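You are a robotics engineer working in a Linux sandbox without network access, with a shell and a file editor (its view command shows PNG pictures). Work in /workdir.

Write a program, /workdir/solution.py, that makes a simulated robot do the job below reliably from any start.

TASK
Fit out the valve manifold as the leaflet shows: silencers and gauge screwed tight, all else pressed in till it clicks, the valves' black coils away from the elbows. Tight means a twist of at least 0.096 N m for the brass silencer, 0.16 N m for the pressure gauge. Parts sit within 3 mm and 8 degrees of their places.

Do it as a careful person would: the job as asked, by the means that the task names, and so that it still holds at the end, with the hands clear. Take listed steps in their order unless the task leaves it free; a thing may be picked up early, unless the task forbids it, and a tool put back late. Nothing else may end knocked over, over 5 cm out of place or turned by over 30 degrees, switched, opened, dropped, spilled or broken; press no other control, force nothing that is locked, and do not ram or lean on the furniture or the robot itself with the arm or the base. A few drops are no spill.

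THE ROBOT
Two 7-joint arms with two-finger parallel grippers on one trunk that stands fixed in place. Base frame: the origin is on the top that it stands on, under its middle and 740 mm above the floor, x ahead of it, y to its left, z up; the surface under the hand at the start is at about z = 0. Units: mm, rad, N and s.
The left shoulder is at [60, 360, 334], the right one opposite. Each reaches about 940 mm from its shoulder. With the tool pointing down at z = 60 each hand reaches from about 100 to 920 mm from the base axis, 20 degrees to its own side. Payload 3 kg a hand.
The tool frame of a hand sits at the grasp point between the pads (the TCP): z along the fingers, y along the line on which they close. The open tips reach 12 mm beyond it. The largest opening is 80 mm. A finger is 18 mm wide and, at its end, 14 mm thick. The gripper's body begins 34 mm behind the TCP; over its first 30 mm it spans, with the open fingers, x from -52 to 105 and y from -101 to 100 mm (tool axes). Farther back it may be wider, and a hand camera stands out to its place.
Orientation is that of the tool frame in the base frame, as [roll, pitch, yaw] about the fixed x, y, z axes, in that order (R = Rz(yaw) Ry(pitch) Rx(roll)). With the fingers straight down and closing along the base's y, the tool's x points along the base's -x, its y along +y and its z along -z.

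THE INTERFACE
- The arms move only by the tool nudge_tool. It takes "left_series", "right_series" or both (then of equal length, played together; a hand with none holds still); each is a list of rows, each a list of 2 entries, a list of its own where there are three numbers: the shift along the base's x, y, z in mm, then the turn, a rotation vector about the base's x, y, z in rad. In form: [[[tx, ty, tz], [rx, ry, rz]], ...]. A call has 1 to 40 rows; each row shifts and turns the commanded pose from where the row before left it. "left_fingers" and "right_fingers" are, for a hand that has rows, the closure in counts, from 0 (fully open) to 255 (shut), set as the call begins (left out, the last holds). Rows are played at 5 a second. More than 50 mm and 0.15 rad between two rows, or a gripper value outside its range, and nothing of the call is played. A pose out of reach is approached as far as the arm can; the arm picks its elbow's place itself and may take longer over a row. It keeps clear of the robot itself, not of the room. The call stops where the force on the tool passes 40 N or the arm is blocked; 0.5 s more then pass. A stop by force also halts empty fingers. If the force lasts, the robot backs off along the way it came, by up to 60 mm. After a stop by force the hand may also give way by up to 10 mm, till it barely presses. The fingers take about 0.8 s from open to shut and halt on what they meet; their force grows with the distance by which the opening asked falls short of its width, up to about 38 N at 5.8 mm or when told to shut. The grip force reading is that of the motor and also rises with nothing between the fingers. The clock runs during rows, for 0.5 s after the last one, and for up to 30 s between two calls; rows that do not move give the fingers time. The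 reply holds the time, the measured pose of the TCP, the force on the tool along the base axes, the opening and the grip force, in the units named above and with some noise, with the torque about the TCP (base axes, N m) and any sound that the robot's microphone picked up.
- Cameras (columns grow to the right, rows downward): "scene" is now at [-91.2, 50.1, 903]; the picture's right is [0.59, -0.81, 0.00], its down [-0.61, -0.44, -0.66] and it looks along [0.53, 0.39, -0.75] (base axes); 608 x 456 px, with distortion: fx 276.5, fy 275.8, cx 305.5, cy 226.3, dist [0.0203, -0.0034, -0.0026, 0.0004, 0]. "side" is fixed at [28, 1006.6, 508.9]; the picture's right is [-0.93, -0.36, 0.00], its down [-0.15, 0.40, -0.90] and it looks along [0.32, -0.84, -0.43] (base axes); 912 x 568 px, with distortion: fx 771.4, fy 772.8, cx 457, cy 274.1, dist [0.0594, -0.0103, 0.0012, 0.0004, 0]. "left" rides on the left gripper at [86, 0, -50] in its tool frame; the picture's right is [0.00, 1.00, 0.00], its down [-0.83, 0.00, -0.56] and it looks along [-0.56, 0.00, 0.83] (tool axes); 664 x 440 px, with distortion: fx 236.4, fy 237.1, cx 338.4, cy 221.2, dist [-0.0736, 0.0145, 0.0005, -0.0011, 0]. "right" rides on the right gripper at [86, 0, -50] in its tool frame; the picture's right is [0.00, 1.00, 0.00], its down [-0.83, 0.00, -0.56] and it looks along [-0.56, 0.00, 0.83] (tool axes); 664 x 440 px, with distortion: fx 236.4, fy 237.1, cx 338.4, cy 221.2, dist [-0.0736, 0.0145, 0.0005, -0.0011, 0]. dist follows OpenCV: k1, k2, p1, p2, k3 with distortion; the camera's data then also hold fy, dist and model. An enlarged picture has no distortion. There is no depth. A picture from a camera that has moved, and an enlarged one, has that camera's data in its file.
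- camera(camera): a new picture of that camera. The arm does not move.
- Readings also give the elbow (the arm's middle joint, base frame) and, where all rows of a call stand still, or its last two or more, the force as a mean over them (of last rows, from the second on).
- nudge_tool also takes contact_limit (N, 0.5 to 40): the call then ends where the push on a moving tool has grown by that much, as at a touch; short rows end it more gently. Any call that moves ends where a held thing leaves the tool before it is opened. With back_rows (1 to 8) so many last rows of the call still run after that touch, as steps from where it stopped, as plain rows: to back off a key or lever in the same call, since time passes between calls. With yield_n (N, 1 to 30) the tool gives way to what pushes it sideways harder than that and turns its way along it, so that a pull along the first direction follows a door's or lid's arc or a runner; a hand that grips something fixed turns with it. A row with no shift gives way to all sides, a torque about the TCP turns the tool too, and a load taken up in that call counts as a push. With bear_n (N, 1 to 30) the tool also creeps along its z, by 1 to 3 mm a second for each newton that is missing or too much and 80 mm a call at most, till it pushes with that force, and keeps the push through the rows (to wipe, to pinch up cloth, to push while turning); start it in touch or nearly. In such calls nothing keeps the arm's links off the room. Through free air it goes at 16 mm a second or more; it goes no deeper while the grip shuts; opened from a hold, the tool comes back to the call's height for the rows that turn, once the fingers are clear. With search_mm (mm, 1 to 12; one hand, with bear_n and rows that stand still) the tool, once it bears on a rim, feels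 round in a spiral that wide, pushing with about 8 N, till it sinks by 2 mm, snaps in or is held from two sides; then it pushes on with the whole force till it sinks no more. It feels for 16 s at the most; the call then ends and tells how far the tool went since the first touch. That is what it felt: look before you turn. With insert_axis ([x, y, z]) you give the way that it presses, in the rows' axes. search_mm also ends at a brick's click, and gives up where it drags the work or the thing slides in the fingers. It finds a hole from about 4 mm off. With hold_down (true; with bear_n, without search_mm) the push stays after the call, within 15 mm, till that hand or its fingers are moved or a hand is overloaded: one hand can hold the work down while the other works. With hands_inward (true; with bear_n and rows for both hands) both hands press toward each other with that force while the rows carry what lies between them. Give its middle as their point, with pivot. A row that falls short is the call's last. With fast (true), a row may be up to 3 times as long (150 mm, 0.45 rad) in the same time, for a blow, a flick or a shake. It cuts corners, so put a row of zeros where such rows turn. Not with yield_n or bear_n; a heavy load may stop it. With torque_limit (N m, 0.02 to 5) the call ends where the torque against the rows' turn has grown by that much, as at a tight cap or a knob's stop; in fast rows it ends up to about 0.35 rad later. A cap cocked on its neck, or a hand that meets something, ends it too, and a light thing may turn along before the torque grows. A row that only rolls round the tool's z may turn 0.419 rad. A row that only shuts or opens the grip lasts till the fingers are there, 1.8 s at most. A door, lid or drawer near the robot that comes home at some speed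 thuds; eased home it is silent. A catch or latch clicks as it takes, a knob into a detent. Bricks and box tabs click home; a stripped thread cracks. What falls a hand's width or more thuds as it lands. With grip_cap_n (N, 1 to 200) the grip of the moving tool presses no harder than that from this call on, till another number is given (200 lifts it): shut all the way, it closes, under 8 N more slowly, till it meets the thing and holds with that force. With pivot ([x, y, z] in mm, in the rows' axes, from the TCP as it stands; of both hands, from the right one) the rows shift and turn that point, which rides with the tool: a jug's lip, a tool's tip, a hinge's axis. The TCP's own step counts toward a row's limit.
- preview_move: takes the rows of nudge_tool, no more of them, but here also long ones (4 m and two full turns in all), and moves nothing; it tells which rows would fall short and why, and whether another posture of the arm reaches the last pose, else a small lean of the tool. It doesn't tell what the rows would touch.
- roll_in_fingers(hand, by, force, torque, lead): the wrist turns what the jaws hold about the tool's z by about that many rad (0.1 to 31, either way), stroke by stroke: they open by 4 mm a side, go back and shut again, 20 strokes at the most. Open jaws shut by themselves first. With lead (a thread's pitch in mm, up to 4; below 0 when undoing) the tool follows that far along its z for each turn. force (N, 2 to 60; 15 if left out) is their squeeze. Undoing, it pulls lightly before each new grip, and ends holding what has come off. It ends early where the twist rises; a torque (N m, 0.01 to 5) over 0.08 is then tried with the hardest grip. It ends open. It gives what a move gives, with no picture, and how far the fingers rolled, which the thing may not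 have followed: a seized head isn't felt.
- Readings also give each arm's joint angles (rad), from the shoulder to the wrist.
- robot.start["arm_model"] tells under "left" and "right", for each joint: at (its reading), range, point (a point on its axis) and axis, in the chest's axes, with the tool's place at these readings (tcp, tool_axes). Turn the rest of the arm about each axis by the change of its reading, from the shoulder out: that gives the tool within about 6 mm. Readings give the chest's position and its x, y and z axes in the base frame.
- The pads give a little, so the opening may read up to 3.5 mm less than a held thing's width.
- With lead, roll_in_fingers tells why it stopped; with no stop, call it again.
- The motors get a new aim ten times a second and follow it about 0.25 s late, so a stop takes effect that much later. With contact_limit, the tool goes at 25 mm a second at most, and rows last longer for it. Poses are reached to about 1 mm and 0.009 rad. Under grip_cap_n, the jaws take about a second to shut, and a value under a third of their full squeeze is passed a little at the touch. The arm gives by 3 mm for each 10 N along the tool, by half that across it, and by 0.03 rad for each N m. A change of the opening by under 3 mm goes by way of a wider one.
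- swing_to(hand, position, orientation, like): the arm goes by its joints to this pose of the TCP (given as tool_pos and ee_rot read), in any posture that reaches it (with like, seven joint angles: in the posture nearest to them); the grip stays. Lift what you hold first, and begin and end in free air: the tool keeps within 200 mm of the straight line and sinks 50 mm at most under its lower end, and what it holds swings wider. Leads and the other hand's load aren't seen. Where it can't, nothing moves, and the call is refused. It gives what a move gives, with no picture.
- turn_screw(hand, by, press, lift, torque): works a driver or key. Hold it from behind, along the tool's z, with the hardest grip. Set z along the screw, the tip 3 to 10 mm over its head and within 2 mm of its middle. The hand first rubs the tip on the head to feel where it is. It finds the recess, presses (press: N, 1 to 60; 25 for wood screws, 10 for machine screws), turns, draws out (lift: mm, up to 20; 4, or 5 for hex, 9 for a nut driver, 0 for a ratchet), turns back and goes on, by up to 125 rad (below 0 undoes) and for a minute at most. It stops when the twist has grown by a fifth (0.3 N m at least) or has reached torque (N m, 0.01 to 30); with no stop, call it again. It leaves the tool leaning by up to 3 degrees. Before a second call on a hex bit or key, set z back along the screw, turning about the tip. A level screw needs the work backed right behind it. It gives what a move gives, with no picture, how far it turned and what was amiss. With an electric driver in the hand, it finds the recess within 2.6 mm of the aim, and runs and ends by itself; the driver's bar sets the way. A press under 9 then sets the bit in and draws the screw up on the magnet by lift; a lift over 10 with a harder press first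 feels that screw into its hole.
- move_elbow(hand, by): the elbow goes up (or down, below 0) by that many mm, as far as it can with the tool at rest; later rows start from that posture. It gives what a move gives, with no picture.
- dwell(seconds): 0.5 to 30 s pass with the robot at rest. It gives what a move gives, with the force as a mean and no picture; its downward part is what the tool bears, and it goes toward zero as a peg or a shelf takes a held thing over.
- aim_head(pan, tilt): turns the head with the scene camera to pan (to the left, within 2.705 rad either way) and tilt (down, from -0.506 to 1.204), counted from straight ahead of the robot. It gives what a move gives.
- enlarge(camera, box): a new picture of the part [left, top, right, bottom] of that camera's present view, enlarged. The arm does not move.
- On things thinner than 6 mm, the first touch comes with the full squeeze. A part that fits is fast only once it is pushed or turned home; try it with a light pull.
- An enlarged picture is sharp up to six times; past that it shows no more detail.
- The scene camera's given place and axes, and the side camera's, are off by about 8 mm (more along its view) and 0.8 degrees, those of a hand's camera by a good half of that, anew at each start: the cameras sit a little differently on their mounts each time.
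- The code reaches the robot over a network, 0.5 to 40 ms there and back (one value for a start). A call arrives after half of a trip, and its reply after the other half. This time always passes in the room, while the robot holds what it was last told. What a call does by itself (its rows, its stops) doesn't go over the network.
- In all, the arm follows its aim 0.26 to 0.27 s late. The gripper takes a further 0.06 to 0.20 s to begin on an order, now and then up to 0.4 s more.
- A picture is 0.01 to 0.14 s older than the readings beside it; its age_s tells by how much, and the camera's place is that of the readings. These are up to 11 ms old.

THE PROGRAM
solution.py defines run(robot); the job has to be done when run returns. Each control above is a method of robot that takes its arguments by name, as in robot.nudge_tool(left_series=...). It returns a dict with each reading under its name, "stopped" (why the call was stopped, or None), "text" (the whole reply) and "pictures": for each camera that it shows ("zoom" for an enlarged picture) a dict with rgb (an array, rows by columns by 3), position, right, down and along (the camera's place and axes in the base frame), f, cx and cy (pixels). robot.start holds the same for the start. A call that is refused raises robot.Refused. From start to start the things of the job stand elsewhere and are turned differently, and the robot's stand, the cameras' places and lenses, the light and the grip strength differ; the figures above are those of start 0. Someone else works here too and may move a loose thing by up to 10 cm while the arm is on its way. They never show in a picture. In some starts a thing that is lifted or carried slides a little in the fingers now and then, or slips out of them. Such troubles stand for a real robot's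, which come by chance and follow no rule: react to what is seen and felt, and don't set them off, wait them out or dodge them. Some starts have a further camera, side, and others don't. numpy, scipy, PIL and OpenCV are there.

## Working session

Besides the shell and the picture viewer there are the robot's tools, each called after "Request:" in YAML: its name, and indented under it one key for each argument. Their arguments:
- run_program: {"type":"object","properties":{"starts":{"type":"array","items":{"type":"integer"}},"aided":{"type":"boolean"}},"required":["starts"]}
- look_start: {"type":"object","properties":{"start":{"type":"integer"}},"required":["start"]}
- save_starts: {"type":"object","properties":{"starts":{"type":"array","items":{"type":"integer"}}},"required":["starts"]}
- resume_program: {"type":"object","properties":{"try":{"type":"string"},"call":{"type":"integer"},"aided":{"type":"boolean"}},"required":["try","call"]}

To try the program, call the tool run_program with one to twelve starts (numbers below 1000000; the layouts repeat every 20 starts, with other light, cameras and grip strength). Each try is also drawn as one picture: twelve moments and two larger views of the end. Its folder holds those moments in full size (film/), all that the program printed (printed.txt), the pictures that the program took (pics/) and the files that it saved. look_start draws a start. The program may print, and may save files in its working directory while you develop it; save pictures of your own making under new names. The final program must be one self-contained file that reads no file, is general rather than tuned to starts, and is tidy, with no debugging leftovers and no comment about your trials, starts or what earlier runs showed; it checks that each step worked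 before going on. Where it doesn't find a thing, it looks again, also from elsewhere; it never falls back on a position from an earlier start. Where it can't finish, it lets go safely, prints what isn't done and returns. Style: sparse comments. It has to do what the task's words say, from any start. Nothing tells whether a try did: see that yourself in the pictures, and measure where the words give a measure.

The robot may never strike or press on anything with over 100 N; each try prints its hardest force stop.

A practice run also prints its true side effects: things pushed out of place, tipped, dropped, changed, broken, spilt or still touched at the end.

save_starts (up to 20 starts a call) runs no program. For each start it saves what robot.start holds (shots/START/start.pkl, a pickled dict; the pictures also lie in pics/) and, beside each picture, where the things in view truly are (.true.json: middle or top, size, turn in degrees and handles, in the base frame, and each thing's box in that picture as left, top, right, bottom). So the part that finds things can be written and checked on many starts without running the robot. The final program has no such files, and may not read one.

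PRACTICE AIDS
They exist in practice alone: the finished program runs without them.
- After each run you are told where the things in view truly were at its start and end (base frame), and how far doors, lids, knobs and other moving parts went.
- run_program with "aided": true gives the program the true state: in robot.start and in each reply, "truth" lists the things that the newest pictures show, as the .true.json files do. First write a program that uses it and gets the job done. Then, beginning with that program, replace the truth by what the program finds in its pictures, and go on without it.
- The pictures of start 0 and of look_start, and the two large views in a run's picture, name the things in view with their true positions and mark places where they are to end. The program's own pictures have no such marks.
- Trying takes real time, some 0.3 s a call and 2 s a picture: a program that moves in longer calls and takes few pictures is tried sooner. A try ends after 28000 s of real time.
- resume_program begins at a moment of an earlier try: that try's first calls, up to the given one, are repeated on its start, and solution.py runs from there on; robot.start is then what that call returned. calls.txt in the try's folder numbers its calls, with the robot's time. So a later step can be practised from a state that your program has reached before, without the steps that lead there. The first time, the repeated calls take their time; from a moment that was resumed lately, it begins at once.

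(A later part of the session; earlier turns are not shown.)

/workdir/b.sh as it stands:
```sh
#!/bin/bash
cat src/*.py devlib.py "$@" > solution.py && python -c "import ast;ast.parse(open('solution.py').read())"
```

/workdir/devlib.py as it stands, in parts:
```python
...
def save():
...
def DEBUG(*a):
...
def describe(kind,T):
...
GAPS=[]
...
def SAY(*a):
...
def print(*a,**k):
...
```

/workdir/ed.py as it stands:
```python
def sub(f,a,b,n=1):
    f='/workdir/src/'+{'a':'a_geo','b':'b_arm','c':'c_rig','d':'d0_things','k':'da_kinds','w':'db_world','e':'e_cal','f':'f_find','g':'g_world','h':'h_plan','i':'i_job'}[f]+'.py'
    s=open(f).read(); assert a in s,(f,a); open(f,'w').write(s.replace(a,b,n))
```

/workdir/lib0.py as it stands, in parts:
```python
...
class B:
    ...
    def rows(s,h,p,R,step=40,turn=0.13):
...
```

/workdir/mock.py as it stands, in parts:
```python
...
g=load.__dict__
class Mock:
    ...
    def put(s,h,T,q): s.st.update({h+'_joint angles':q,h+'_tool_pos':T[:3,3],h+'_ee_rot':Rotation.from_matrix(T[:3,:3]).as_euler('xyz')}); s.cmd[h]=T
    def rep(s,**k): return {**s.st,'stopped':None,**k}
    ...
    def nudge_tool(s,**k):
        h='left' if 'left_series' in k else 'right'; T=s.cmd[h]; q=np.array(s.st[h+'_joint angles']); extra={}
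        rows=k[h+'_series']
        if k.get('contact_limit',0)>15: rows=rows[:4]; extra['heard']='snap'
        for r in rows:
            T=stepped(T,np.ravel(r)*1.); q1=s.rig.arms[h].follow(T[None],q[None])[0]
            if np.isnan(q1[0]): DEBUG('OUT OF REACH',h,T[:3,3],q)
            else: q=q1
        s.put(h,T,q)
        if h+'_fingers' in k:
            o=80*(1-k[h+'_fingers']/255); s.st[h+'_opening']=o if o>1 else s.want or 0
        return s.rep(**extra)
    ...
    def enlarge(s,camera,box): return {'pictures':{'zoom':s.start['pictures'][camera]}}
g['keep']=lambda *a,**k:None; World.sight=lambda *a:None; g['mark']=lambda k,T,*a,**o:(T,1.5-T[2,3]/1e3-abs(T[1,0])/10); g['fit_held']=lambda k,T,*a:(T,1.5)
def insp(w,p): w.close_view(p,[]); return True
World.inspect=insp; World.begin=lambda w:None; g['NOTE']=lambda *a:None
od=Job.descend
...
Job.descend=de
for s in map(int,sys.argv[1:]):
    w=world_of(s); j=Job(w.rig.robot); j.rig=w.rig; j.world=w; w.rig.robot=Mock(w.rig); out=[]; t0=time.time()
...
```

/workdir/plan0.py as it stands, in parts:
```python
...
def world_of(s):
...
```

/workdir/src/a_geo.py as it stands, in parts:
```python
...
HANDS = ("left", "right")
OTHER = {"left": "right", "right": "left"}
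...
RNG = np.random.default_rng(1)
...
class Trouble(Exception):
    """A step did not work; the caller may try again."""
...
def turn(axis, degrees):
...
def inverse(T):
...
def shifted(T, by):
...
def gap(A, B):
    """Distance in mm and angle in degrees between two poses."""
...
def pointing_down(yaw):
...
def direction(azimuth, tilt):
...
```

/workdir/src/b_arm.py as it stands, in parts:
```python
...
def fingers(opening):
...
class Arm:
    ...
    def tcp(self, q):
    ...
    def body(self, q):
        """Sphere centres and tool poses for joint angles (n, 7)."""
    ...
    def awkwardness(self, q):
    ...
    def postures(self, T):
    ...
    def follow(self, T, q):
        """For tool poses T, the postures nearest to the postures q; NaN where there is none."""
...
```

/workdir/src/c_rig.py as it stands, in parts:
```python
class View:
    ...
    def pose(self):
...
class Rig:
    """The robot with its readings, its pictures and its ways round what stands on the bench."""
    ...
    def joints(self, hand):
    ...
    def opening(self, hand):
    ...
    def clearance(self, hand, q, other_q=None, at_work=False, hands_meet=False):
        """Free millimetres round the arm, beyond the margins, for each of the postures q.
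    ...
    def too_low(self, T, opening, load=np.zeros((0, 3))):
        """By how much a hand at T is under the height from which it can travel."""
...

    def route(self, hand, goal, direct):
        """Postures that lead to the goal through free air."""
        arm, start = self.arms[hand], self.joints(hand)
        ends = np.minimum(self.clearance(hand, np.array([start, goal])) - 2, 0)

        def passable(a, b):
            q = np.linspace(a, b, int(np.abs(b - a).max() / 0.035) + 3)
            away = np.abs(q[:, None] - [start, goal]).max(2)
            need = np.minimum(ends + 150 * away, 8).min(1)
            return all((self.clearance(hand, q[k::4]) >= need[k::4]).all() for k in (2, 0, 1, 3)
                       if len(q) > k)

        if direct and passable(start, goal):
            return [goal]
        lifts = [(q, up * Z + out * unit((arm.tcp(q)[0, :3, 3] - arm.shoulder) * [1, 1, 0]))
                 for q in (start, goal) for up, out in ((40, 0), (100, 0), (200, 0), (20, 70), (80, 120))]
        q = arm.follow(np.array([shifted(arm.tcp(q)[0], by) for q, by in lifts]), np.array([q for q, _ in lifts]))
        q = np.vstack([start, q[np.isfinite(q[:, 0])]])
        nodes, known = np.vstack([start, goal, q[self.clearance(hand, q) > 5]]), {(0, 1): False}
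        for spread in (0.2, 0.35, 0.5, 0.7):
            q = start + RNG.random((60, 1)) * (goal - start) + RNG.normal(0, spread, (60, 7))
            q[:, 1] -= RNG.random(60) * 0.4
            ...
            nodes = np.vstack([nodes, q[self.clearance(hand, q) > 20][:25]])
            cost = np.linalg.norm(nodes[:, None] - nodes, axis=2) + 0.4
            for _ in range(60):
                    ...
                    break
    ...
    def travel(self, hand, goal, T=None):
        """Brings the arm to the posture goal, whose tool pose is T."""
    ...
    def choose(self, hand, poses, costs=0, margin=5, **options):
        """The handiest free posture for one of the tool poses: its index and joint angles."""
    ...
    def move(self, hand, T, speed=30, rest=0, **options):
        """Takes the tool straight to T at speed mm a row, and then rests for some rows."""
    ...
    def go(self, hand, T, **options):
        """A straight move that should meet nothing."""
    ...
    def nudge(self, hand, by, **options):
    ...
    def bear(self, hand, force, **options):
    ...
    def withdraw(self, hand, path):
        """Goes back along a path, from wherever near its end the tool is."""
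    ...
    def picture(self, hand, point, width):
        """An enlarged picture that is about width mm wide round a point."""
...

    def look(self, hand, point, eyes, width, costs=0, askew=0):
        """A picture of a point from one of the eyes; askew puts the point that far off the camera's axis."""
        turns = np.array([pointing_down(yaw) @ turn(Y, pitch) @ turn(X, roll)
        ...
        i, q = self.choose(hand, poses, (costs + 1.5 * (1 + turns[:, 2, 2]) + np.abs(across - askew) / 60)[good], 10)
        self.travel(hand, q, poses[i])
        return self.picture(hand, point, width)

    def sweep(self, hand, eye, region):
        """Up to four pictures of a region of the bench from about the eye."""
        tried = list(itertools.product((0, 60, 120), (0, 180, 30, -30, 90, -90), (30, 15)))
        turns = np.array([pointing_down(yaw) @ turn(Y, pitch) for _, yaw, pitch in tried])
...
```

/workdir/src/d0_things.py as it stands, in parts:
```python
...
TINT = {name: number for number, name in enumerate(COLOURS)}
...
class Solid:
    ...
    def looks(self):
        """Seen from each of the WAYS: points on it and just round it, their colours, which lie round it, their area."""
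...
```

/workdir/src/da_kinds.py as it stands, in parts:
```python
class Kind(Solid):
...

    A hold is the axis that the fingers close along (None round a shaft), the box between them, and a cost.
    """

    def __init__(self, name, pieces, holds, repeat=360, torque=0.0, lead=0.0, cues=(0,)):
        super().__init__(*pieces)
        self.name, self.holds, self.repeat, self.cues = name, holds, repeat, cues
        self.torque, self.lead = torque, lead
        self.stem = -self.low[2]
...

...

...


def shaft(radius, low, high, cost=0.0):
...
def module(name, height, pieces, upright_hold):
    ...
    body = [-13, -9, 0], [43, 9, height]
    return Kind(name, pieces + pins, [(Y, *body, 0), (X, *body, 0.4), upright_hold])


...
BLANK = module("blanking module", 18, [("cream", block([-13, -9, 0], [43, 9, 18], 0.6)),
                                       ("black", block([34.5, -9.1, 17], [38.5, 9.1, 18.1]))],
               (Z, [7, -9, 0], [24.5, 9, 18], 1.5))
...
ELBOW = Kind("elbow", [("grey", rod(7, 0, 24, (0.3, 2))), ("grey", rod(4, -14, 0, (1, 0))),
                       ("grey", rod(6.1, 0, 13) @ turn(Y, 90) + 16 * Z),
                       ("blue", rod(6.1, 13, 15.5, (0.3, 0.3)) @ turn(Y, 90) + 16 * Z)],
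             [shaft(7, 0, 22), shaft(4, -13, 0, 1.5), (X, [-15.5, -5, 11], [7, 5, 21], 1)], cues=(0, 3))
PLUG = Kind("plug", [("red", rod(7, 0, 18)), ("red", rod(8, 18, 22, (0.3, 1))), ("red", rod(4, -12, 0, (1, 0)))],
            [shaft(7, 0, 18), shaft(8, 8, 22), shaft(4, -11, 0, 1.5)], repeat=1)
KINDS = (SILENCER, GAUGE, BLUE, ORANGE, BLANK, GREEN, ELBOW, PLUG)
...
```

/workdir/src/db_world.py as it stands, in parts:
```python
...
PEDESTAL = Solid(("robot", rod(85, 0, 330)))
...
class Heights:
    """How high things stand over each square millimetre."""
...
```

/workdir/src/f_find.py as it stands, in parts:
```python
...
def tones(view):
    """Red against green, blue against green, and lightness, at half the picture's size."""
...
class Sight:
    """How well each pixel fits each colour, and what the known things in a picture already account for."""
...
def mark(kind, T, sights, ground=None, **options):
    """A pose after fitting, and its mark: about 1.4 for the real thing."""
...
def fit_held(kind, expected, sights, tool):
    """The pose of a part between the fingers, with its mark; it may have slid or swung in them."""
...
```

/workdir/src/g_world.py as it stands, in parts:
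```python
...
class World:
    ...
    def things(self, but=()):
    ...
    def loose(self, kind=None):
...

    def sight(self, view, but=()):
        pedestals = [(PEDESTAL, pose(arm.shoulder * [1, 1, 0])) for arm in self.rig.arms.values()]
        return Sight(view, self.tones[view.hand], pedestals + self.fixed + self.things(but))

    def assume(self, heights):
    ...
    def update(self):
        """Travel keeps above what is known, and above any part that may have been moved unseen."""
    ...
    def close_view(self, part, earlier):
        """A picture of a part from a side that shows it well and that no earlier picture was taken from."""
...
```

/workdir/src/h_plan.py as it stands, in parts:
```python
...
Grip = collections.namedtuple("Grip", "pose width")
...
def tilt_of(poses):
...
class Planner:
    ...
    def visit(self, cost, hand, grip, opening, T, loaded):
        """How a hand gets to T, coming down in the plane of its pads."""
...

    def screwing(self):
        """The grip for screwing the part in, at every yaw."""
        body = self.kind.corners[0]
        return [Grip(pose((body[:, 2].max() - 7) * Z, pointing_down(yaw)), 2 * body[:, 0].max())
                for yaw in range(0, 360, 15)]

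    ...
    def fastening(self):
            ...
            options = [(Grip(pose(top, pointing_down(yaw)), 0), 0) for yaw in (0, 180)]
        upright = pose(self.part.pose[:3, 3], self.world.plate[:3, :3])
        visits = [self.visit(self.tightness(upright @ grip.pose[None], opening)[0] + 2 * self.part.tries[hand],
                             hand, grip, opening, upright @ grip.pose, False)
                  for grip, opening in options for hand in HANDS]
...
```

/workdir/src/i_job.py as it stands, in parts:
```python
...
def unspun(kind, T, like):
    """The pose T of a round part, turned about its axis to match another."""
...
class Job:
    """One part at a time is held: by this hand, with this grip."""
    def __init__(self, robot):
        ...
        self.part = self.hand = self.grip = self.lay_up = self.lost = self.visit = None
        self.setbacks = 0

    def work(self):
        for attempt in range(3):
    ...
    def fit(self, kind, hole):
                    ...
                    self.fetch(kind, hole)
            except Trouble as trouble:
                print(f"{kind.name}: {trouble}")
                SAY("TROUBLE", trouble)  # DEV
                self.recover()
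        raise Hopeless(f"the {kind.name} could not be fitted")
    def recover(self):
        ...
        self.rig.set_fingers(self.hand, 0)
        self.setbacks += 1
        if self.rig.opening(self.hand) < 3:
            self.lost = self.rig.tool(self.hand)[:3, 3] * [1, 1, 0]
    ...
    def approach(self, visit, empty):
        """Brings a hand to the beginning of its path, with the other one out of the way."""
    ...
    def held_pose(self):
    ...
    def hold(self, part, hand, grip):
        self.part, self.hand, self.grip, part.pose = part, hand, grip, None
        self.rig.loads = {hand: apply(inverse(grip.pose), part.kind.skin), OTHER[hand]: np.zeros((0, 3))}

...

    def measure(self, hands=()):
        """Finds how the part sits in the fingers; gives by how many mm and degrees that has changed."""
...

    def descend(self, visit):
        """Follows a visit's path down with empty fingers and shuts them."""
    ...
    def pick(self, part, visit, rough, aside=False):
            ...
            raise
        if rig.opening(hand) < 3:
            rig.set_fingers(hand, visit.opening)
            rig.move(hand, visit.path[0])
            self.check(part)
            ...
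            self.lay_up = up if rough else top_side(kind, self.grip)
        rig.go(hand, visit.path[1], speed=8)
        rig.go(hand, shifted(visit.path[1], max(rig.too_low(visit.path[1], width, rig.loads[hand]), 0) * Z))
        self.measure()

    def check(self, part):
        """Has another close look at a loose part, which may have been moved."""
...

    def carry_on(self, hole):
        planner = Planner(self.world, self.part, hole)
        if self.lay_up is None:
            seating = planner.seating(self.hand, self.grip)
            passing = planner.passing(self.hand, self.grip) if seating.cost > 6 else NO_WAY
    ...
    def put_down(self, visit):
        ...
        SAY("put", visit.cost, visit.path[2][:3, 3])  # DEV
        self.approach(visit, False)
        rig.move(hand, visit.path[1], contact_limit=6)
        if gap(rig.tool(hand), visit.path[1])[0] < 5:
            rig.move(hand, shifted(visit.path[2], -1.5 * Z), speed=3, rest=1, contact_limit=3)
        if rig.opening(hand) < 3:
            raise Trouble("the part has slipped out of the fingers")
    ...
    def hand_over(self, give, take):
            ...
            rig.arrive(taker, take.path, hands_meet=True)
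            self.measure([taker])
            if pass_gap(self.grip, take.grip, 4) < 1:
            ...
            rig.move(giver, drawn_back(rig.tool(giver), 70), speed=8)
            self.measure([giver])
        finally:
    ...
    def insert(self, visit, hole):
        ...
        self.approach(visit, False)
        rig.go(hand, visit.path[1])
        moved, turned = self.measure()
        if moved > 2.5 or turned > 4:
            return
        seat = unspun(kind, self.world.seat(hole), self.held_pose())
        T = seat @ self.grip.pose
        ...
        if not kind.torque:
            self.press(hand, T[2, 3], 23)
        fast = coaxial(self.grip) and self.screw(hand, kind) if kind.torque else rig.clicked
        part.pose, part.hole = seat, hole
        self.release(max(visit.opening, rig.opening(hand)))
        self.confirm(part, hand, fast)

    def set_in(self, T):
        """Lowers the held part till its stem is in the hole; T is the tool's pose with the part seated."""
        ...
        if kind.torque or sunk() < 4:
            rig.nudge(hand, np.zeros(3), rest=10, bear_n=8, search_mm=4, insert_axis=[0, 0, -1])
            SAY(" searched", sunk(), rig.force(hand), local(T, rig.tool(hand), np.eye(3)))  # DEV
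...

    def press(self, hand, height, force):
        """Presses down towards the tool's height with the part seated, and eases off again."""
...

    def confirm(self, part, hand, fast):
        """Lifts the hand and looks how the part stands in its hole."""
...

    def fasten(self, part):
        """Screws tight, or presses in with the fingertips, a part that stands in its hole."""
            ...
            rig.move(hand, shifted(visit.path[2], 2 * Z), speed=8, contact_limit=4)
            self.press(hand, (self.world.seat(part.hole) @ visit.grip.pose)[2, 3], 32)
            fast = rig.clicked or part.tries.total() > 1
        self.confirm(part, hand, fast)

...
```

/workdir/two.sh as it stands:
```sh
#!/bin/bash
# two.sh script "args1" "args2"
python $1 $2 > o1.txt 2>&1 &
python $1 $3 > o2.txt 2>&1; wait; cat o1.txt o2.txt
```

```bash
cd /workdir && python3 - <<'E'
from ed import sub
s=open('src/i_job.py').read()
a=s.index("    def measure(self"); b=s.index("    def descend")
s=s[:a]+'''    def held_sight(self, hand):
        return self.world.sight(self.rig.picture(hand, self.part.kind.centre(self.held_pose()), 120), backdrop=False)

    def glance(self, sight):
        """How the held part looks to its own hand's camera: a pose in the tool's frame and its mark."""
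        tool = self.rig.tool(self.hand)
        T, merit = mark(self.part.kind, self.held_pose(), [sight], reaches=(3, 2, 1.2, 0.7, 0.5),
                        stiffness=(0.7, 1.5, 0.7, 1, 1, 0.7), axes=tool[:3, :3])
        return inverse(tool) @ unspun(self.part.kind, T, self.held_pose()), merit

    def verify(self):
        """Whether the part still sits in the fingers as it was measured; if not, it is measured anew."""
        self.feel()
        TAG[0] = "glance"  # DEV
        if self.looks:
            T, merit = self.glance(self.held_sight(self.hand))
            SAY(" glance", merit, self.looks[-1][1], local(self.looks[-1][0], T, np.eye(3)))  # DEV
            if any(np.less(gap(T, U), (1.2, 3)).all() and merit > good - 0.3 for U, good in self.looks):
                return True
            self.looks.append((T, merit))
        self.show()
        self.measure()
        return False

    def feel(self):
        if self.rig.opening(self.hand) < 3:
            raise Trouble("the part has slipped out of the fingers")

    def show(self):
        """Brings the other hand's camera to the held part, and if need be the part to the middle."""
        rig, hand = self.rig, self.hand
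        ways = np.array([direction(azimuth, tilt) for azimuth in range(0, 360, 20) for tilt in (50, 68)])
        for in_place in (True, False):
            if not in_place:
                R = rig.tool(hand)[:3, :3]
                middle = np.array([pose([x, 0, 170], turn(Z, yaw) @ R) for x in (340, 400) for yaw in range(0, 360, 30)])
                rig.travel(hand, rig.choose(hand, middle)[1])
            local, centre = ways @ rig.tool(hand)[:3, :3], self.part.kind.centre(self.held_pose())
            costs = 4 * np.abs(np.abs(local[:, 1]) - 0.65) + 8 * np.maximum(-local[:, 2] - 0.45, 0)
            with contextlib.suppress(Trouble):
                return rig.face(OTHER[hand], centre, np.vstack([centre + ways[costs < 2] * far for far in (200, 260)]),
                                np.r_[costs[costs < 2], costs[costs < 2] + 1])
        raise Trouble("the other hand cannot look at the part")

    def measure(self):
        """Finds from both hands' cameras how the part sits in the fingers."""
        self.feel()
        kind, expected, tool = self.part.kind, self.held_pose(), self.rig.tool(self.hand)
        TAG[0] = "held"  # DEV
        sights = [self.held_sight(hand) for hand in (self.hand, OTHER[self.hand])]
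        T, merit = fit_held(kind, expected, sights, tool)
        SAY("held", describe(kind, T), merit, self.rig.opening(self.hand))  # DEV
        if merit < 0.7:
            raise Trouble("the part is not seen clearly in the fingers")
        T = unspun(kind, T, expected)
        unchanged = self.looks * bool(np.less(gap(expected, T), (0.7, 2)).all())
        self.hold(self.part, self.hand, Grip(inverse(T) @ tool, self.grip.width))
        self.looks = unchanged + [self.glance(sights[0])]

'''+s[b:]
open('src/i_job.py','w').write(s)
sub('i','''        self.part, self.hand, self.grip, part.pose = part, hand, grip, None
''','''        self.part, self.hand, self.grip, self.looks, part.pose = part, hand, grip, [], None
''')
sub('i','''        self.setbacks = 0

    def work''','''        self.looks, self.setbacks = [], 0

    def work''')
sub('i','''        self.setbacks += 1
''','''        self.looks, self.setbacks = [], self.setbacks + 1
''')
sub('i','''        rig.go(hand, visit.path[1], speed=8)
        rig.go(hand, shifted(visit.path[1], max(rig.too_low(visit.path[1], width, rig.loads[hand]), 0) * Z))
        self.measure()
''','''        rig.withdraw(hand, visit.path)
        rig.nudge(hand, max(rig.too_low(rig.aims[hand], width, rig.loads[hand]), 0) * Z)
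''')
sub('i','''    def carry_on(self, hole):
        planner''','''    def carry_on(self, hole):
        if not self.looks and self.setbacks < 3:
            self.verify()
        planner''')
sub('i','''        self.approach(visit, False)
        rig.move(hand, visit.path[1], contact_limit=6)
        if gap''','''        self.approach(visit, False)
        if self.looks and not self.verify():
            return
        rig.move(hand, visit.path[1], contact_limit=6)
        if gap''')
sub('i','''        if rig.opening(hand) < 3:
            raise Trouble("the part has slipped out of the fingers")
        rig.move(hand, rig.tool(hand))''','''        self.feel()
        rig.move(hand, rig.tool(hand))''')
sub('i','self.measure([taker])','self.measure()')
sub('i','self.measure([giver])','self.measure()')
sub('i','''        rig.go(hand, visit.path[1])
        moved, turned = self.measure()
        if moved > 2.5 or turned > 4:
            return
        seat =''','''        if not self.verify():
            return
        rig.go(hand, visit.path[1])
        seat =''')
sub('i','''            self.press(hand, T[2, 3], 23)
''','''            self.press(hand, (19, 25), T[2, 3])
''')
sub('i','''        self.confirm(part, hand, fast)

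    def set_in''','''        self.confirm(part, visit, fast)

    def set_in''')
sub('i','''rig.nudge(hand, np.zeros(3), rest=10, bear_n=8, search_mm=4, insert_axis=[0, 0, -1])''','''rig.bear(hand, 8, search_mm=4)''')
s=open('src/i_job.py').read()
a=s.index("    def press(self"); b=s.index("    def screw")
s=s[:a]+'''    def press(self, hand, forces, seated):
        """Presses down, giving way sideways, till it clicks; gives how far the tool is above its seated height."""
        rig = self.rig
        for force in forces:
            if not rig.clicked:
                rig.bear(hand, force, yield_n=2)
                SAY(" pressed", rig.force(hand), rig.tool(hand)[2, 3] - seated, rig.clicked)  # DEV
        high = rig.tool(hand)[2, 3] - seated
        rig.move(hand, rig.tool(hand), rest=1)
        return high

'''+s[b:]
a=s.index("    def confirm(self"); b=s.index("    def fasten(self")
s=s[:a]+'''    def confirm(self, part, visit, fast):
        """Lifts the hand and looks how the part stands in its hole."""
        self.rig.withdraw(visit.hand, visit.path)
        TAG[0] = "judge"  # DEV
        self.judge(part, fast, [self.rig.picture(visit.hand, part.kind.centre(part.pose), 130)])

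    def judge(self, part, fast, views):
        """A part counts as fast only if it is also seen to sit right; if it isn't seen, it counts as loose."""
        world, kind, seat = self.world, part.kind, self.world.seat(part.hole)
        starts = [seat @ pose(up * Z, turn(Z, yaw)) for up in (0, 3, 6) for yaw in (0, 20, -20)]

        def faults(T):
            return np.greater([T[2, 3] - seat[2, 3], gap(seat, unspun(kind, T, seat))[1]], [2, 6])

        for close in (False, True):
            if close:
                views = [world.close_view(part, [])]
                views.append(world.close_view(part, views))
            sights = [world.sight(view, [part]) for view in views]
            T, merit = max((mark(kind, T, sights, stiffness=(20, 20, 0.3, 10, 10, 0.3)) for T in starts),
                           key=lambda fitted: fitted[1] - 0.12 * fast * faults(fitted[0]).any())
            SAY(" judged", describe(kind, T), merit, T[2, 3] - seat[2, 3], faults(T), fast)  # DEV
            right = merit > 0.6 and not faults(T).any()
            if right:
                break
        part.pose, part.fast = seat if fast and right else T, fast and right
        if merit < 0.6 or faults(T)[1]:
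            part.hole = None
            self.check(part)
        world.update()

'''+s[b:]
open('src/i_job.py','w').write(s)
sub('i','''            self.press(hand, (self.world.seat(part.hole) @ visit.grip.pose)[2, 3], 32)
            fast = rig.clicked or part.tries.total() > 1
        self.confirm(part, hand, fast)''','''            high = self.press(hand, (22, 30), (self.world.seat(part.hole) @ visit.grip.pose)[2, 3])
            fast = rig.clicked or part.tries.total() > 1 and high < 1.3
        self.confirm(part, visit, fast)''')
sub('h','''            body = self.kind.corners[0]
            top = np.r_[body.mean(0)[:2], body[:, 2].max() + 12]
            options = [(Grip(pose(top, pointing_down(yaw)), 0), 0) for yaw in (0, 180)]''','''            body = self.kind.corners[0]
            top = [{BLANK: 15, ELBOW: 0, PLUG: 0}.get(self.kind, 9), 0, max(body[:, 2].max(), 22 * (self.kind is PLUG)) + 12]
            options = [(Grip(pose(top, pointing_down(yaw)), 0), 0) for yaw in (0, 180)]''')
sub('c','''    def look(self, hand, point, eyes, width, costs=0, askew=0):
        """A picture of a point from one of the eyes; askew puts the point that far off the camera's axis."""''','''    def face(self, hand, point, eyes, costs=0, askew=0):
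        """Brings a camera to one of the eyes, with a point in view and askew degrees off its axis."""''')
sub('c','''        self.travel(hand, q, poses[i])
        return self.picture(hand, point, width)
''','''        self.travel(hand, q, poses[i])

    def look(self, hand, point, eyes, width, *preferences):
        self.face(hand, point, eyes, *preferences)
        return self.picture(hand, point, width)
''')
sub('g','''    def sight(self, view, but=()):
        pedestals = [(PEDESTAL, pose(arm.shoulder * [1, 1, 0])) for arm in self.rig.arms.values()]
        return Sight(view, self.tones[view.hand], pedestals + self.fixed + self.things(but))
''','''    def sight(self, view, but=(), backdrop=True):
        """Without the backdrop, the things that may be of any colour don't account for anything."""
        pedestals = [(PEDESTAL, pose(arm.shoulder * [1, 1, 0])) for arm in self.rig.arms.values()]
        known = [(solid, T) for solid, T in pedestals + self.fixed if backdrop or TINT["robot"] not in solid.tints]
        return Sight(view, self.tones[view.hand], known + self.things(but))
''')
E
grep -n "PLUG" src/h_plan.py
```

```text
329:            top = [{BLANK: 15, ELBOW: 0, PLUG: 0}.get(self.kind, 9), 0, max(body[:, 2].max(), 22 * (self.kind is PLUG)) + 12]
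```

```bash
cd /workdir && python3 - <<'E'
from ed import sub
s=open('src/h_plan.py').read()
a=s.index("            body = self.kind.corners[0]\n            top = ["); b=s.index("        upright = pose(self.part")
s=s[:a]+'''            options = [(Grip(pose(self.kind.button + 12 * Z, pointing_down(yaw) @ turn(Y, lean)), 0), 0)
                       for yaw in (0, 180) for lean in (0, 15, -15)]
'''+s[b:]
s=s.replace('''opening)[0] + 2 * self.part.tries[hand],
                             hand''','''opening)[0] + 2 * self.part.tries[hand]
                             + 0.3 * tilt_of(grip.pose), hand''')
open('src/h_plan.py','w').write(s)
sub('k','''torque=0.0, lead=0.0, cues=(0,)):''','''torque=0.0, lead=0.0, cues=(0,), button=(0, 0, 0)):''')
sub('k','''self.torque, self.lead = torque, lead''','''self.torque, self.lead, self.button = torque, lead, np.array(button)''')
sub('k','''and a cost.
''','''and a cost.
    The button is where a fingertip presses it home.
''')
sub('k','''(X, *body, 0.4), upright_hold])''','''(X, *body, 0.4), upright_hold], button=(12, 0, height))''')
sub('k','''(X, [-15.5, -5, 11], [7, 5, 21], 1)], cues=(0, 3))''','''(X, [-15.5, -5, 11], [7, 5, 21], 1)],
             cues=(0, 3), button=(0, 0, 24))''')
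sub('k','''shaft(4, -11, 0, 1.5)], repeat=1)''','''shaft(4, -11, 0, 1.5)], repeat=1, button=(0, 0, 22))''')
s=open('mock.py').read()
s=s.replace("World.sight=lambda *a:None","World.sight=lambda *a,**k:None").replace("if k.get('contact_limit',0)>15: rows=rows[:4]; extra","if k.get('bear_n',0)>15: extra")
open('mock.py','w').write(s)
E
./two.sh mock.py 28 32
```

```text
Still running in the background as job /tmp/bash_jobs.1000/b73cfb4810c7 (pid 6630).
```

```bash
cut -c1-170 /tmp/mock28.txt | tail -12; echo; cut -c1-170 /tmp/mock32.txt | tail -30
```

```text
 judged plug [216.1 241.   31. ] t0.0 y-0 1.4738686231393525 0.0 [False False] True
 judged green valve [264.  204.9  41. ] t0.0 y-0 1.4738686231393525 0.0 [False False] True
 judged orange valve [264.1 276.9  41. ] t0.0 y-0 1.4738686231393525 0.0 [False False] True
 judged elbow [213. 205.  31.] t0.0 y-0 1.4738686231393525 0.0 [False False] True
 judged blue valve [264.1 312.9  41. ] t0.0 y-0 1.4738686231393525 0.0 [False False] True
 judged silencer [276.2 358.9  40. ] t0.0 y-0 1.4738686231393525 0.0 [False False] True
 judged elbow [213.1 277.   31. ] t0.0 y-0 1.4738686231393525 0.0 [False False] True
 judged silencer [224.2 359.   40. ] t0.0 y-0 1.4738686231393525 0.0 [False False] True
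 judged blanking module [264.1 240.9  29. ] t0.0 y-0 1.4738686231393525 0.0 [False False] True
 judged gauge [249.9 146.9  38.6] t0.0 y-0 1.4738686231393525 0.0 [False False] True
 judged plug [216.1 241.   31. ] t0.0 y-0 1.4738686231393525 0.0 [False False] True
 judged elbow [213.1 313.   31. ] t0.0 y-0 1.4738686231393525 0.0 [False False] True

 hover 1.4875 [0. 0. 0. 0. 0. 0.]
held elbow [491.2  80.   86. ] t0.0 y-0 1.5 13
onward inf inf
put 1.222530132510814 [493.7   80.    27.07]
 glance 1.419 1.419 [ 0. -0.  0.  0.  0.  0.]
pick elbow [491.2  80.   17.5] t0.0 y-0 right 8.229773000225926 14 27.0 14.999999999999824 False False
 hover 1.4875 [0. 0. 0. 0. 0. 0.]
held elbow [491.2  80.   86. ] t0.0 y-0 1.5 13
onward 3.9698492622669583 inf
insert right 3.9698492622669583 18.5 14.999999999999824 [-3.33 -0.   27.57]
 glance 1.4188979089333533 1.419 [-0. -0.  0.  0. -0.  0.]
 lowered 10.000000000000036 [ 0.2 -0.3 -0.5]
 pressed [ 0.2 -0.3 -0.5] 3.9999999999999645 True
 judged elbow [213.  412.8  31. ] t0.0 y0 1.4738979089333533 0.0 [False False] True
pick elbow [278.9  99.4  17.5] t0.0 y-150 right 4.705217119316344 14 27.0 0.0 False False
 hover 1.4375 [0. 0. 0. 0. 0. 0.]
held elbow [278.9  99.4  86. ] t0.0 y-150 1.5 13
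onward 4.409584978842504 inf
insert right 4.409584978842504 18.5 0.0 [ 0.   0.  19.5]
TROUBLE no free way for the arm
held elbow [278.9  99.4  86. ] t0.0 y-150 1.5 13
onward 8.409584978842503 inf
insert right 8.409584978842503 18.5 0.0 [ 0.   0.  19.5]
TROUBLE no free way for the arm
held elbow [278.9  99.4  86. ] t0.0 y-150 1.5 13
put 0.00045057421534136315 [283.68 102.12  33.5 ]
 glance 1.369 1.369 [ 0.  0.  0.  0. -0.  0.]
pick elbow [281.1 100.6  17.5] t0.0 y30 right 12.467441458801396 14 27.0 15.000000000000018 False False
 hover 1.4375 [0. 0. 0. 0. 0. 0.]
TROUBLE the other hand cannot look at the part
```

```bash
sleep 120; cat /tmp/bash_jobs.1000/b73cfb4810c7/stdout; grep -c . /tmp/mock32.txt; grep -n TROUBLE /tmp/mock32.txt /tmp/mock28.txt | cut -c1-100
```

```text
146
/tmp/mock32.txt:68:TROUBLE the other hand cannot look at the part
/tmp/mock32.txt:69:TROUBLE the other hand cannot look at the part
/tmp/mock32.txt:70:TROUBLE the other hand cannot look at the part
/tmp/mock32.txt:119:TROUBLE no free way for the arm
/tmp/mock32.txt:123:TROUBLE no free way for the arm
/tmp/mock32.txt:129:TROUBLE the other hand cannot look at the part
/tmp/mock32.txt:130:TROUBLE the other hand cannot look at the part
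/tmp/mock32.txt:131:TROUBLE the other hand cannot look at the part
/tmp/mock28.txt:43:TROUBLE no free way for the arm
/tmp/mock28.txt:58:TROUBLE the other hand cannot look at the part
```

```bash
kill -- -$(cat /tmp/bash_jobs.1000/b73cfb4810c7/pid); cd /workdir; cat /tmp/bash_jobs.1000/b73cfb4810c7/stdout; sed -n 64,70p /tmp/mock32.txt | cut -c1-150; sed -n 40,44p /tmp/mock28.txt | cut -c1-150;  sed -n 55,59p /tmp/mock28.txt | cut -c1-150
python3 - <<'E'
s=open('/workdir/mock.py').read()
s=s.replace("for s in map(int,sys.argv[1:]):","""FAILS=[]
oroute=Rig.route
def route(r,h,goal,direct):
    t=time.time()
    try: return oroute(r,h,goal,direct)
    except Trouble:
        FAILS.append((h,goal,dict(r.state),dict(r.loads),r.floor.grid.astype(np.float16))); pickle.dump(FAILS[:6],open(f'/tmp/fails{s}.pkl','wb')); DEBUG('NOROUTE',h,r.joints(h),goal,r.joints(OTHER[h]),time.time()-t); raise
Rig.route=route
for s in map(int,sys.argv[1:] if __name__=='__main__' else []):""")
open('/workdir/mock.py','w').write(s)
E
(timeout 400 python3 -m cProfile -o /tmp/prof28 mock.py 28 &  timeout 400 python3 mock.py 32; wait); grep -h "NOROUTE\|TROUB" /tmp/mock28.txt /tmp/mock32.txt | cut -c1-220
```

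```text
28 189s silr silrR put sill pass gaur blul pass !no free way for the arm! pass oral !the other hand cannot look at the part! put orar blar grel elbr elbr elbl plur []
32 743s sill blulA put sill gaur blur oral put orar blal grel !the other hand cannot look at the part! !the other hand cannot look at the part! !the other hand cannot look at the part! put grer elbr put elbr put elbr put elbr put elbr elbr !no free way for the arm! !no free way for the arm! put elbr !the other hand cannot look at the part! !the other hand cannot look at the part! !the other hand cannot look at the part! put elbr elbrR put elbr plur put plul pass []
 pressed [ 0.3  0.3 -0.3] 4.0 True
 judged blanking module [264.1 340.9  29. ] t0.0 y0 1.4738979089333533 0.0 [False False] True
pick green valve [196.  587.2  26. ] t0.3 y-13 left 4.914346496547919 56.0 69.0 15.22179830687601 False False
 hover 1.4671410139035868 [0. 0. 0. 0. 0. 0.]
TROUBLE the other hand cannot look at the part
TROUBLE the other hand cannot look at the part
TROUBLE the other hand cannot look at the part
held blue valve [331.7 285.2  76.1] t90.1 y75 1.5 55.0
onward inf 3.417986216647739
pass 5.129536685740116 18.0 [15.  0. 34.] [-0.  0. -1.]
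TROUBLE no free way for the arm
held blue valve [400. -60. 150.] t52.2 y-145 1.5 55.0
 judged blue valve [264.1 312.9  41. ] t0.0 y-0 1.4738686231393525 0.0 [False False] True
pick orange valve [515.1 518.4  27.1] t0.7 y46 left 15.465263172942041 56.0 69.0 14.330470534694122 False False
 hover 1.4158415391482435 [0. 0. 0. 0. 0. 0.]
TROUBLE the other hand cannot look at the part
held orange valve [402.1  -7.5 150. ] t0.7 y16 1.5 55.0
28 343s silr silrR put sill pass gaur blul pass !no free way for the arm! pass oral !the other hand cannot look at the part! put orar blar grel elbr elbr elbl plur []
NOROUTE right [ 0.   -0.45 -0.    0.95 -0.    1.3   0.  ] [ 0.33  0.34  0.01  2.02  0.62  1.51 -0.33] [ 0.4   0.21  0.44  2.41  2.11  0.46 -1.94] 11.722787857055664
TROUBLE no free way for the arm
NOROUTE right [ 0.   -0.45  0.    0.95  0.    1.3   0.  ] [ 0.4  -0.43  0.15  2.77 -2.43 -0.26  1.58] [ 0.7   0.2   0.15  2.23 -0.16  0.95 -0.33] 9.178200006484985
TROUBLE the other hand cannot look at the part
TROUBLE the other hand cannot look at the partbash: kill: (-6630) - No such process
```

```bash
cd /workdir; python3 -c "
import pstats; pstats.Stats('/tmp/prof28').sort_stats('cumtime').print_stats(28)" | grep -v "^$" | cut -c1-130 | tail -29; cat > /tmp/p.py <<'E'
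import sys; sys.path.insert(0,'/workdir')
from mock import *
w=world_of(28); rig=w.rig
for h,goal,st,loads,floor in pickle.load(open('/tmp/fails28.pkl','rb')):
    rig.state=st; rig.loads=loads; rig.floor=Heights(floor.astype(np.float32))
    c=rig.clearance(h,goal[None]); print(h,c,np.array(GAPS).ravel(),rig.arms[h].tcp(goal)[0,:3,3],rig.tool(OTHER[h])[:3,3])
    print(rig.clearance(h,np.linspace(rig.joints(h),goal,16)).round(), np.array(GAPS).argmin(0))
E
python3 /tmp/p.py
```

```text
   ncalls  tottime  percall  cumtime  percall filename:lineno(function)
    546/1    0.021    0.000  345.653  345.653 {built-in method builtins.exec}
        1    0.001    0.001  345.653  345.653 mock.py:1(<module>)
        1    0.000    0.000  342.534  342.534 /workdir/src/i_job.py:21(work)
       11    0.003    0.000  339.131   30.830 /workdir/src/i_job.py:34(fit)
       13    0.000    0.000  226.712   17.439 /workdir/src/i_job.py:167(fetch)
15563/12249    0.010    0.000  212.067    0.017 {built-in method builtins.min}
       30    0.004    0.000  212.062    7.069 /workdir/src/i_job.py:171(<genexpr>)
       17    0.001    0.000  209.873   12.345 /workdir/src/h_plan.py:385(fetching)
       19    0.081    0.004  175.569    9.240 /workdir/src/h_plan.py:205(plan)
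     4363   18.369    0.004  140.309    0.032 /workdir/src/c_rig.py:86(clearance)
       17    0.003    0.000  112.399    6.612 /workdir/src/i_job.py:226(carry_on)
     1045    0.043    0.000  108.485    0.104 /workdir/src/h_plan.py:378(onward)
     1658    0.510    0.000   93.192    0.056 /workdir/src/c_rig.py:213(reach)
    13305   68.445    0.005   88.537    0.007 /workdir/src/a_geo.py:117(box_distance)
      919    1.447    0.002   86.782    0.094 /workdir/src/h_plan.py:268(passing)
       80    0.007    0.000   78.081    0.976 /workdir/src/c_rig.py:187(travel)
       80    0.003    0.000   77.143    0.964 mock.py:32(route)
       80    0.285    0.004   77.099    0.964 /workdir/src/c_rig.py:118(route)
     1131    0.098    0.000   64.342    0.057 /workdir/src/c_rig.py:123(passable)
    12441    0.040    0.000   64.106    0.005 {built-in method builtins.all}
     3590    0.087    0.000   64.050    0.018 /workdir/src/c_rig.py:127(<genexpr>)
     8404    2.206    0.000   59.763    0.007 /workdir/src/h_plan.py:159(visit)
     1229    0.074    0.000   51.457    0.042 /workdir/src/h_plan.py:246(seating)
       32    0.001    0.000   47.745    1.492 /workdir/src/c_rig.py:234(arrive)
       29    0.001    0.000   42.071    1.451 /workdir/src/i_job.py:72(approach)
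     5380    5.811    0.001   40.997    0.008 /workdir/src/b_arm.py:87(solve)
       19    0.209    0.011   39.386    2.073 /workdir/src/h_plan.py:185(picks)
right [-0.03] [191.9  196.1   85.7   -0.03 102.38  43.56 158.98  21.91  21.88] [461.88 -93.51 204.49] [396.18 -51.46 153.06]
[  31.   30.   30.   30.   32.   34.   37.   40.   45.   22. -383. -431.  -25.  -25.  -16.   -0.] [2 2 2 2 2 2 2 2 2 3 7 7 3 3 3 3]
right [13.81] [ 75.16 273.37  26.54    inf  65.27  19.05  97.58 149.85  13.81] [ 302.7  -119.19  242.66] [400.01   0.   170.  ]
[ 31.  30.  29.  29.  28.  28.  27.  27.  26.  26.  26.   6. -65. -62. -32.  14.] [2 2 2 2 2 2 2 2 2 2 2 5 5 5 5 8]
```

```bash
cd /workdir; cat > /tmp/p.py <<'E'
import sys; sys.path.insert(0,'/workdir')
from mock import *
w=world_of(32); rig=w.rig; rig.robot=Mock(rig)
och=Rig.choose
def ch(r,hand,poses,costs=0,margin=5,**o):
    i,q=r.arms[hand].postures(poses); sel=np.random.default_rng(0).permutation(len(q))[:300]
    c=r.clearance(hand,q[sel]); G=np.array(GAPS)
    print(len(poses),len(set(i)),len(q),'free',(c>margin).mean().round(2),'viol',(G<margin).mean(1).round(2)); raise Trouble('x')
Rig.choose=ch
for hand in HANDS:
 for p in ([400,0,170],[340,0,170],[340,100,120],[400,250,110],[450,500,110],[300,-100,110]):
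  for yaw in (0,90):
    j=Job(rig.robot); j.rig=rig; j.world=w; T=pose(p,pointing_down(yaw)); q=rig.arms[hand].postures(T[None])[1]
    if not len(q): continue
    q=q[rig.arms[hand].awkwardness(q).argmin()]; o=OTHER[hand]
    rig.robot.put(hand,T,q); rig.robot.put(o,rig.arms[o].tcp(rig.PARKED[o])[0],rig.PARKED[o]); rig.state=rig.robot.rep(**{hand+'_opening':18})
    j.hold(w.parts[3],hand,Grip(pose([15,0,28],pointing_down(0)),18)); print(hand,p,yaw,end=' ')
    ways = np.array([direction(azimuth, tilt) for azimuth in range(0, 360, 20) for tilt in (50, 68)])
    local, centre = ways @ rig.tool(hand)[:3, :3], j.part.kind.centre(j.held_pose())
    costs = 4 * np.abs(np.abs(local[:, 1]) - 0.65) + 8 * np.maximum(-local[:, 2] - 0.45, 0)
    with contextlib.suppress(Trouble): rig.face(o, centre, np.vstack([centre + ways[costs < 2] * far for far in (200, 260)]))
E
python3 /tmp/p.py
```

```text
left [400, 0, 170] 0 144 144 3748 free 0.0 viol [0.01 0.   0.41 0.02 0.5  0.92 0.   0.02 0.95]
left [400, 0, 170] 90 176 176 4443 free 0.01 viol [0.01 0.   0.33 0.08 0.53 0.85 0.01 0.03 0.92]
left [340, 0, 170] 0 144 143 3460 free 0.0 viol [0.03 0.   0.4  0.01 0.53 0.89 0.   0.   0.95]
left [340, 0, 170] 90 176 174 4326 free 0.01 viol [0.02 0.   0.35 0.01 0.59 0.88 0.   0.   0.93]
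left [340, 100, 120] 0 144 140 4319 free 0.0 viol [0.01 0.   0.29 0.   0.42 0.9  0.   0.   0.94]
left [340, 100, 120] 90 176 172 4695 free 0.01 viol [0.01 0.   0.18 0.   0.55 0.86 0.   0.   0.92]
left [400, 250, 110] 0 144 81 2464 free 0.01 viol [0.   0.   0.05 0.   0.49 0.94 0.   0.02 0.93]
left [400, 250, 110] 90 176 111 2857 free 0.01 viol [0.   0.   0.01 0.01 0.76 0.95 0.   0.04 0.9 ]
left [450, 500, 110] 0 144 43 749 free 0.0 viol [0.   0.   0.   0.   0.8  0.97 0.   0.07 0.94]
left [450, 500, 110] 90 176 26 462 free 0.0 viol [0.   0.   0.   0.   0.82 0.96 0.   0.09 0.78]
left [300, -100, 110] 0 144 128 2970 free 0.01 viol [0.04 0.   0.36 0.   0.69 0.87 0.   0.   0.94]
left [300, -100, 110] 90 176 161 3995 free 0.0 viol [0.03 0.   0.4  0.   0.65 0.91 0.   0.   0.92]
right [400, 0, 170] 0 144 144 3746 free 0.01 viol [0.01 0.   0.   0.01 0.48 0.9  0.01 0.01 0.96]
right [400, 0, 170] 90 176 176 4443 free 0.03 viol [0.01 0.   0.   0.09 0.56 0.91 0.01 0.03 0.95]
right [340, 0, 170] 0 144 143 3458 free 0.02 viol [0.02 0.   0.   0.02 0.53 0.9  0.   0.   0.94]
right [340, 0, 170] 90 176 174 4329 free 0.03 viol [0.01 0.   0.   0.02 0.62 0.88 0.01 0.   0.93]
right [340, 100, 120] 0 144 138 3250 free 0.02 viol [0.03 0.   0.   0.03 0.6  0.88 0.   0.   0.95]
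right [340, 100, 120] 90 176 167 4112 free 0.05 viol [0.03 0.   0.   0.02 0.58 0.86 0.   0.01 0.91]
right [400, 250, 110] 0 144 140 3684 free 0.01 viol [0.04 0.   0.   0.11 0.62 0.87 0.   0.15 0.91]
right [400, 250, 110] 90 176 158 3954 free 0.02 viol [0.04 0.   0.   0.2  0.67 0.87 0.   0.19 0.91]
right [300, -100, 110] 0 144 142 4504 free 0.04 viol [0.02 0.   0.   0.   0.41 0.89 0.   0.   0.91]
right [300, -100, 110] 90 176 174 4736 free 0.04 viol [0.01 0.   0.   0.   0.59 0.87 0.   0.   0.93]
```

```bash
cd /workdir; sed -i 's/for far in (200, 260)/for far in (280, 350)/' /tmp/p.py src/i_job.py; python3 /tmp/p.py | cut -c1-60 | paste - - 
```

```text
left [400, 0, 170] 0 144 128 2984 free 0.04 viol [0.01 0.   	left [400, 0, 170] 90 176 156 3459 free 0.04 viol [0.01 0.  
left [340, 0, 170] 0 144 128 2969 free 0.06 viol [0.01 0.   	left [340, 0, 170] 90 176 160 3701 free 0.12 viol [0.   0.  
left [340, 100, 120] 0 144 114 2979 free 0.06 viol [0.02 0. 	left [340, 100, 120] 90 176 150 3569 free 0.11 viol [0.01 0.
left [400, 250, 110] 0 144 73 2524 free 0.27 viol [0.   0.  	left [400, 250, 110] 90 176 102 2635 free 0.13 viol [0.   0.
left [450, 500, 110] 0 144 54 1121 free 0.11 viol [0.   0.  	left [450, 500, 110] 90 176 38 749 free 0.06 viol [0.   0.  
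left [300, -100, 110] 0 144 115 2712 free 0.06 viol [0.   0.	left [300, -100, 110] 90 176 140 3592 free 0.08 viol [0.04 0
right [400, 0, 170] 0 144 128 2984 free 0.27 viol [0.01 0.  	right [400, 0, 170] 90 176 156 3459 free 0.12 viol [0.01 0. 
right [340, 0, 170] 0 144 128 2973 free 0.22 viol [0.01 0.  	right [340, 0, 170] 90 176 160 3703 free 0.27 viol [0.01 0. 
right [340, 100, 120] 0 144 124 2880 free 0.2 viol [0.01 0. 	right [340, 100, 120] 90 176 144 3465 free 0.18 viol [0.02 0
right [400, 250, 110] 0 144 133 3595 free 0.16 viol [0.02 0.	right [400, 250, 110] 90 176 132 3285 free 0.13 viol [0.01 0
right [300, -100, 110] 0 144 119 2921 free 0.32 viol [0.03 0	right [300, -100, 110] 90 176 157 3727 free 0.3 viol [0.01 0
```

```bash
cd /workdir; python3 - <<'E'
from ed import sub
s=open('src/c_rig.py').read()
a=s.index("        lifts = [(q, up * Z"); b=s.index("            cost = np.linalg.norm(nodes")
s=s[:a]+'''        nodes, known = np.array([start, goal]), {(0, 1): False}
        for spread in (0.15, 0.25, 0.35, 0.5, 0.7):
            q = start + RNG.random((60, 1)) * (goal - start) + RNG.normal(0, spread, (60, 7))
            q[:, 1] -= RNG.random(60) * 0.4
            for q in (self.escapes(hand, start), self.escapes(hand, goal), np.clip(q, arm.low + 0.22, arm.high - 0.22)):
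                nodes = np.vstack([nodes, q[self.clearance(hand, q) > 14][:14]])
'''+s[b:]
s=s.replace('''    def route(self''','''    def escapes(self, hand, q):
        """Some postures that may lead out of a tight place: the tool shifted, or the whole arm raised."""
        arm, count = self.arms[hand], 16
        shifts = (RNG.normal(0, 50, (count, 3)) + 60 * Z) * RNG.uniform(0.5, 2, (count, 1))
        near = arm.follow(shifted(arm.tcp(q), shifts), np.tile(q, (count, 1)))
        raised = q + RNG.random((6, 1)) * (self.PARKED[hand] - q) * (RNG.random((6, 7)) < [0.4, 1, 0.4, 0.6, 0, 0, 0])
        return RNG.permutation(np.vstack([near[np.isfinite(near[:, 0])], raised]))

    def route(self''')
open('src/c_rig.py','w').write(s)
E
cat > /tmp/p.py <<'E'
import sys; sys.path.insert(0,'/workdir')
from mock import *
w=world_of(28); rig=w.rig
for h,goal,st,loads,floor in pickle.load(open('/tmp/fails28.pkl','rb')):
    rig.state=st; rig.loads=loads; rig.floor=Heights(floor.astype(np.float32))
    for k in range(5):
        t=time.time()
        try: r=oroute(rig,h,goal,True); print(len(r),end=' ')
        except Trouble: print('fail',end=' ')
        print(f'{time.time()-t:.1f}s',end='; ')
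    print()
E
python3 /tmp/p.py; cp /tmp/fails28.pkl /tmp/f28.pkl;  (timeout 550 python3 mock.py 20 &  timeout 550 python3 mock.py 32; wait); grep -h "NOROUTE\|TROUB" /tmp/mock20.txt /tmp/mock32.txt | cut -c1-220
```

```text
3 2.1s; 3 2.5s; 2 1.9s; 2 5.1s; 2 1.9s; 
2 8.0s; 3 18.3s; fail 22.7s; fail 16.1s; fail 15.5s; 
20 377s silr blulA put sill gaur blur oral blal grel elbr elbrR put elbl pass elblR put elbr plul []
Still running in the background as job /tmp/bash_jobs.1000/1db39208cdfc (pid 6782).
```

```bash
cd /workdir; python3 - <<'E'
from ed import sub
sub('i','''            except Trouble as trouble:
                print(f"{kind.name}: {trouble}")
                SAY("TROUBLE", trouble)  # DEV
''','''            except (Trouble, ValueError) as trouble:
                print(f"{kind.name}: {trouble}")
                SAY("TROUBLE", trouble, "" if isinstance(trouble, Trouble) else __import__("traceback").format_exc())  # DEV
                save()  # DEV
''')
s=open('mock.py').read().replace("g['NOTE']=","g['save']=lambda:None; g['NOTE']="); open('mock.py','w').write(s)
E
sleep 100; cat /tmp/bash_jobs.1000/1db39208cdfc/stdout | tail -n +4; ./b.sh; (nohup sh -c "python3 mock.py 21 22 25 > /tmp/mA.txt 2>&1 & python3 mock.py 29 33 34 37 > /tmp/mB.txt 2>&1" >/dev/null 2>&1 &)
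```

```text
NOROUTE left [-1.01  0.11  1.23  2.8   2.8  -0.32 -1.04] [ 0.79  1.21 -1.48  2.84  1.37  1.41 -0.63] [ 0.   -0.45  0.    0.95  0.    1.3   0.  ] 16.97601819038391
TROUBLE no free way for the arm
```

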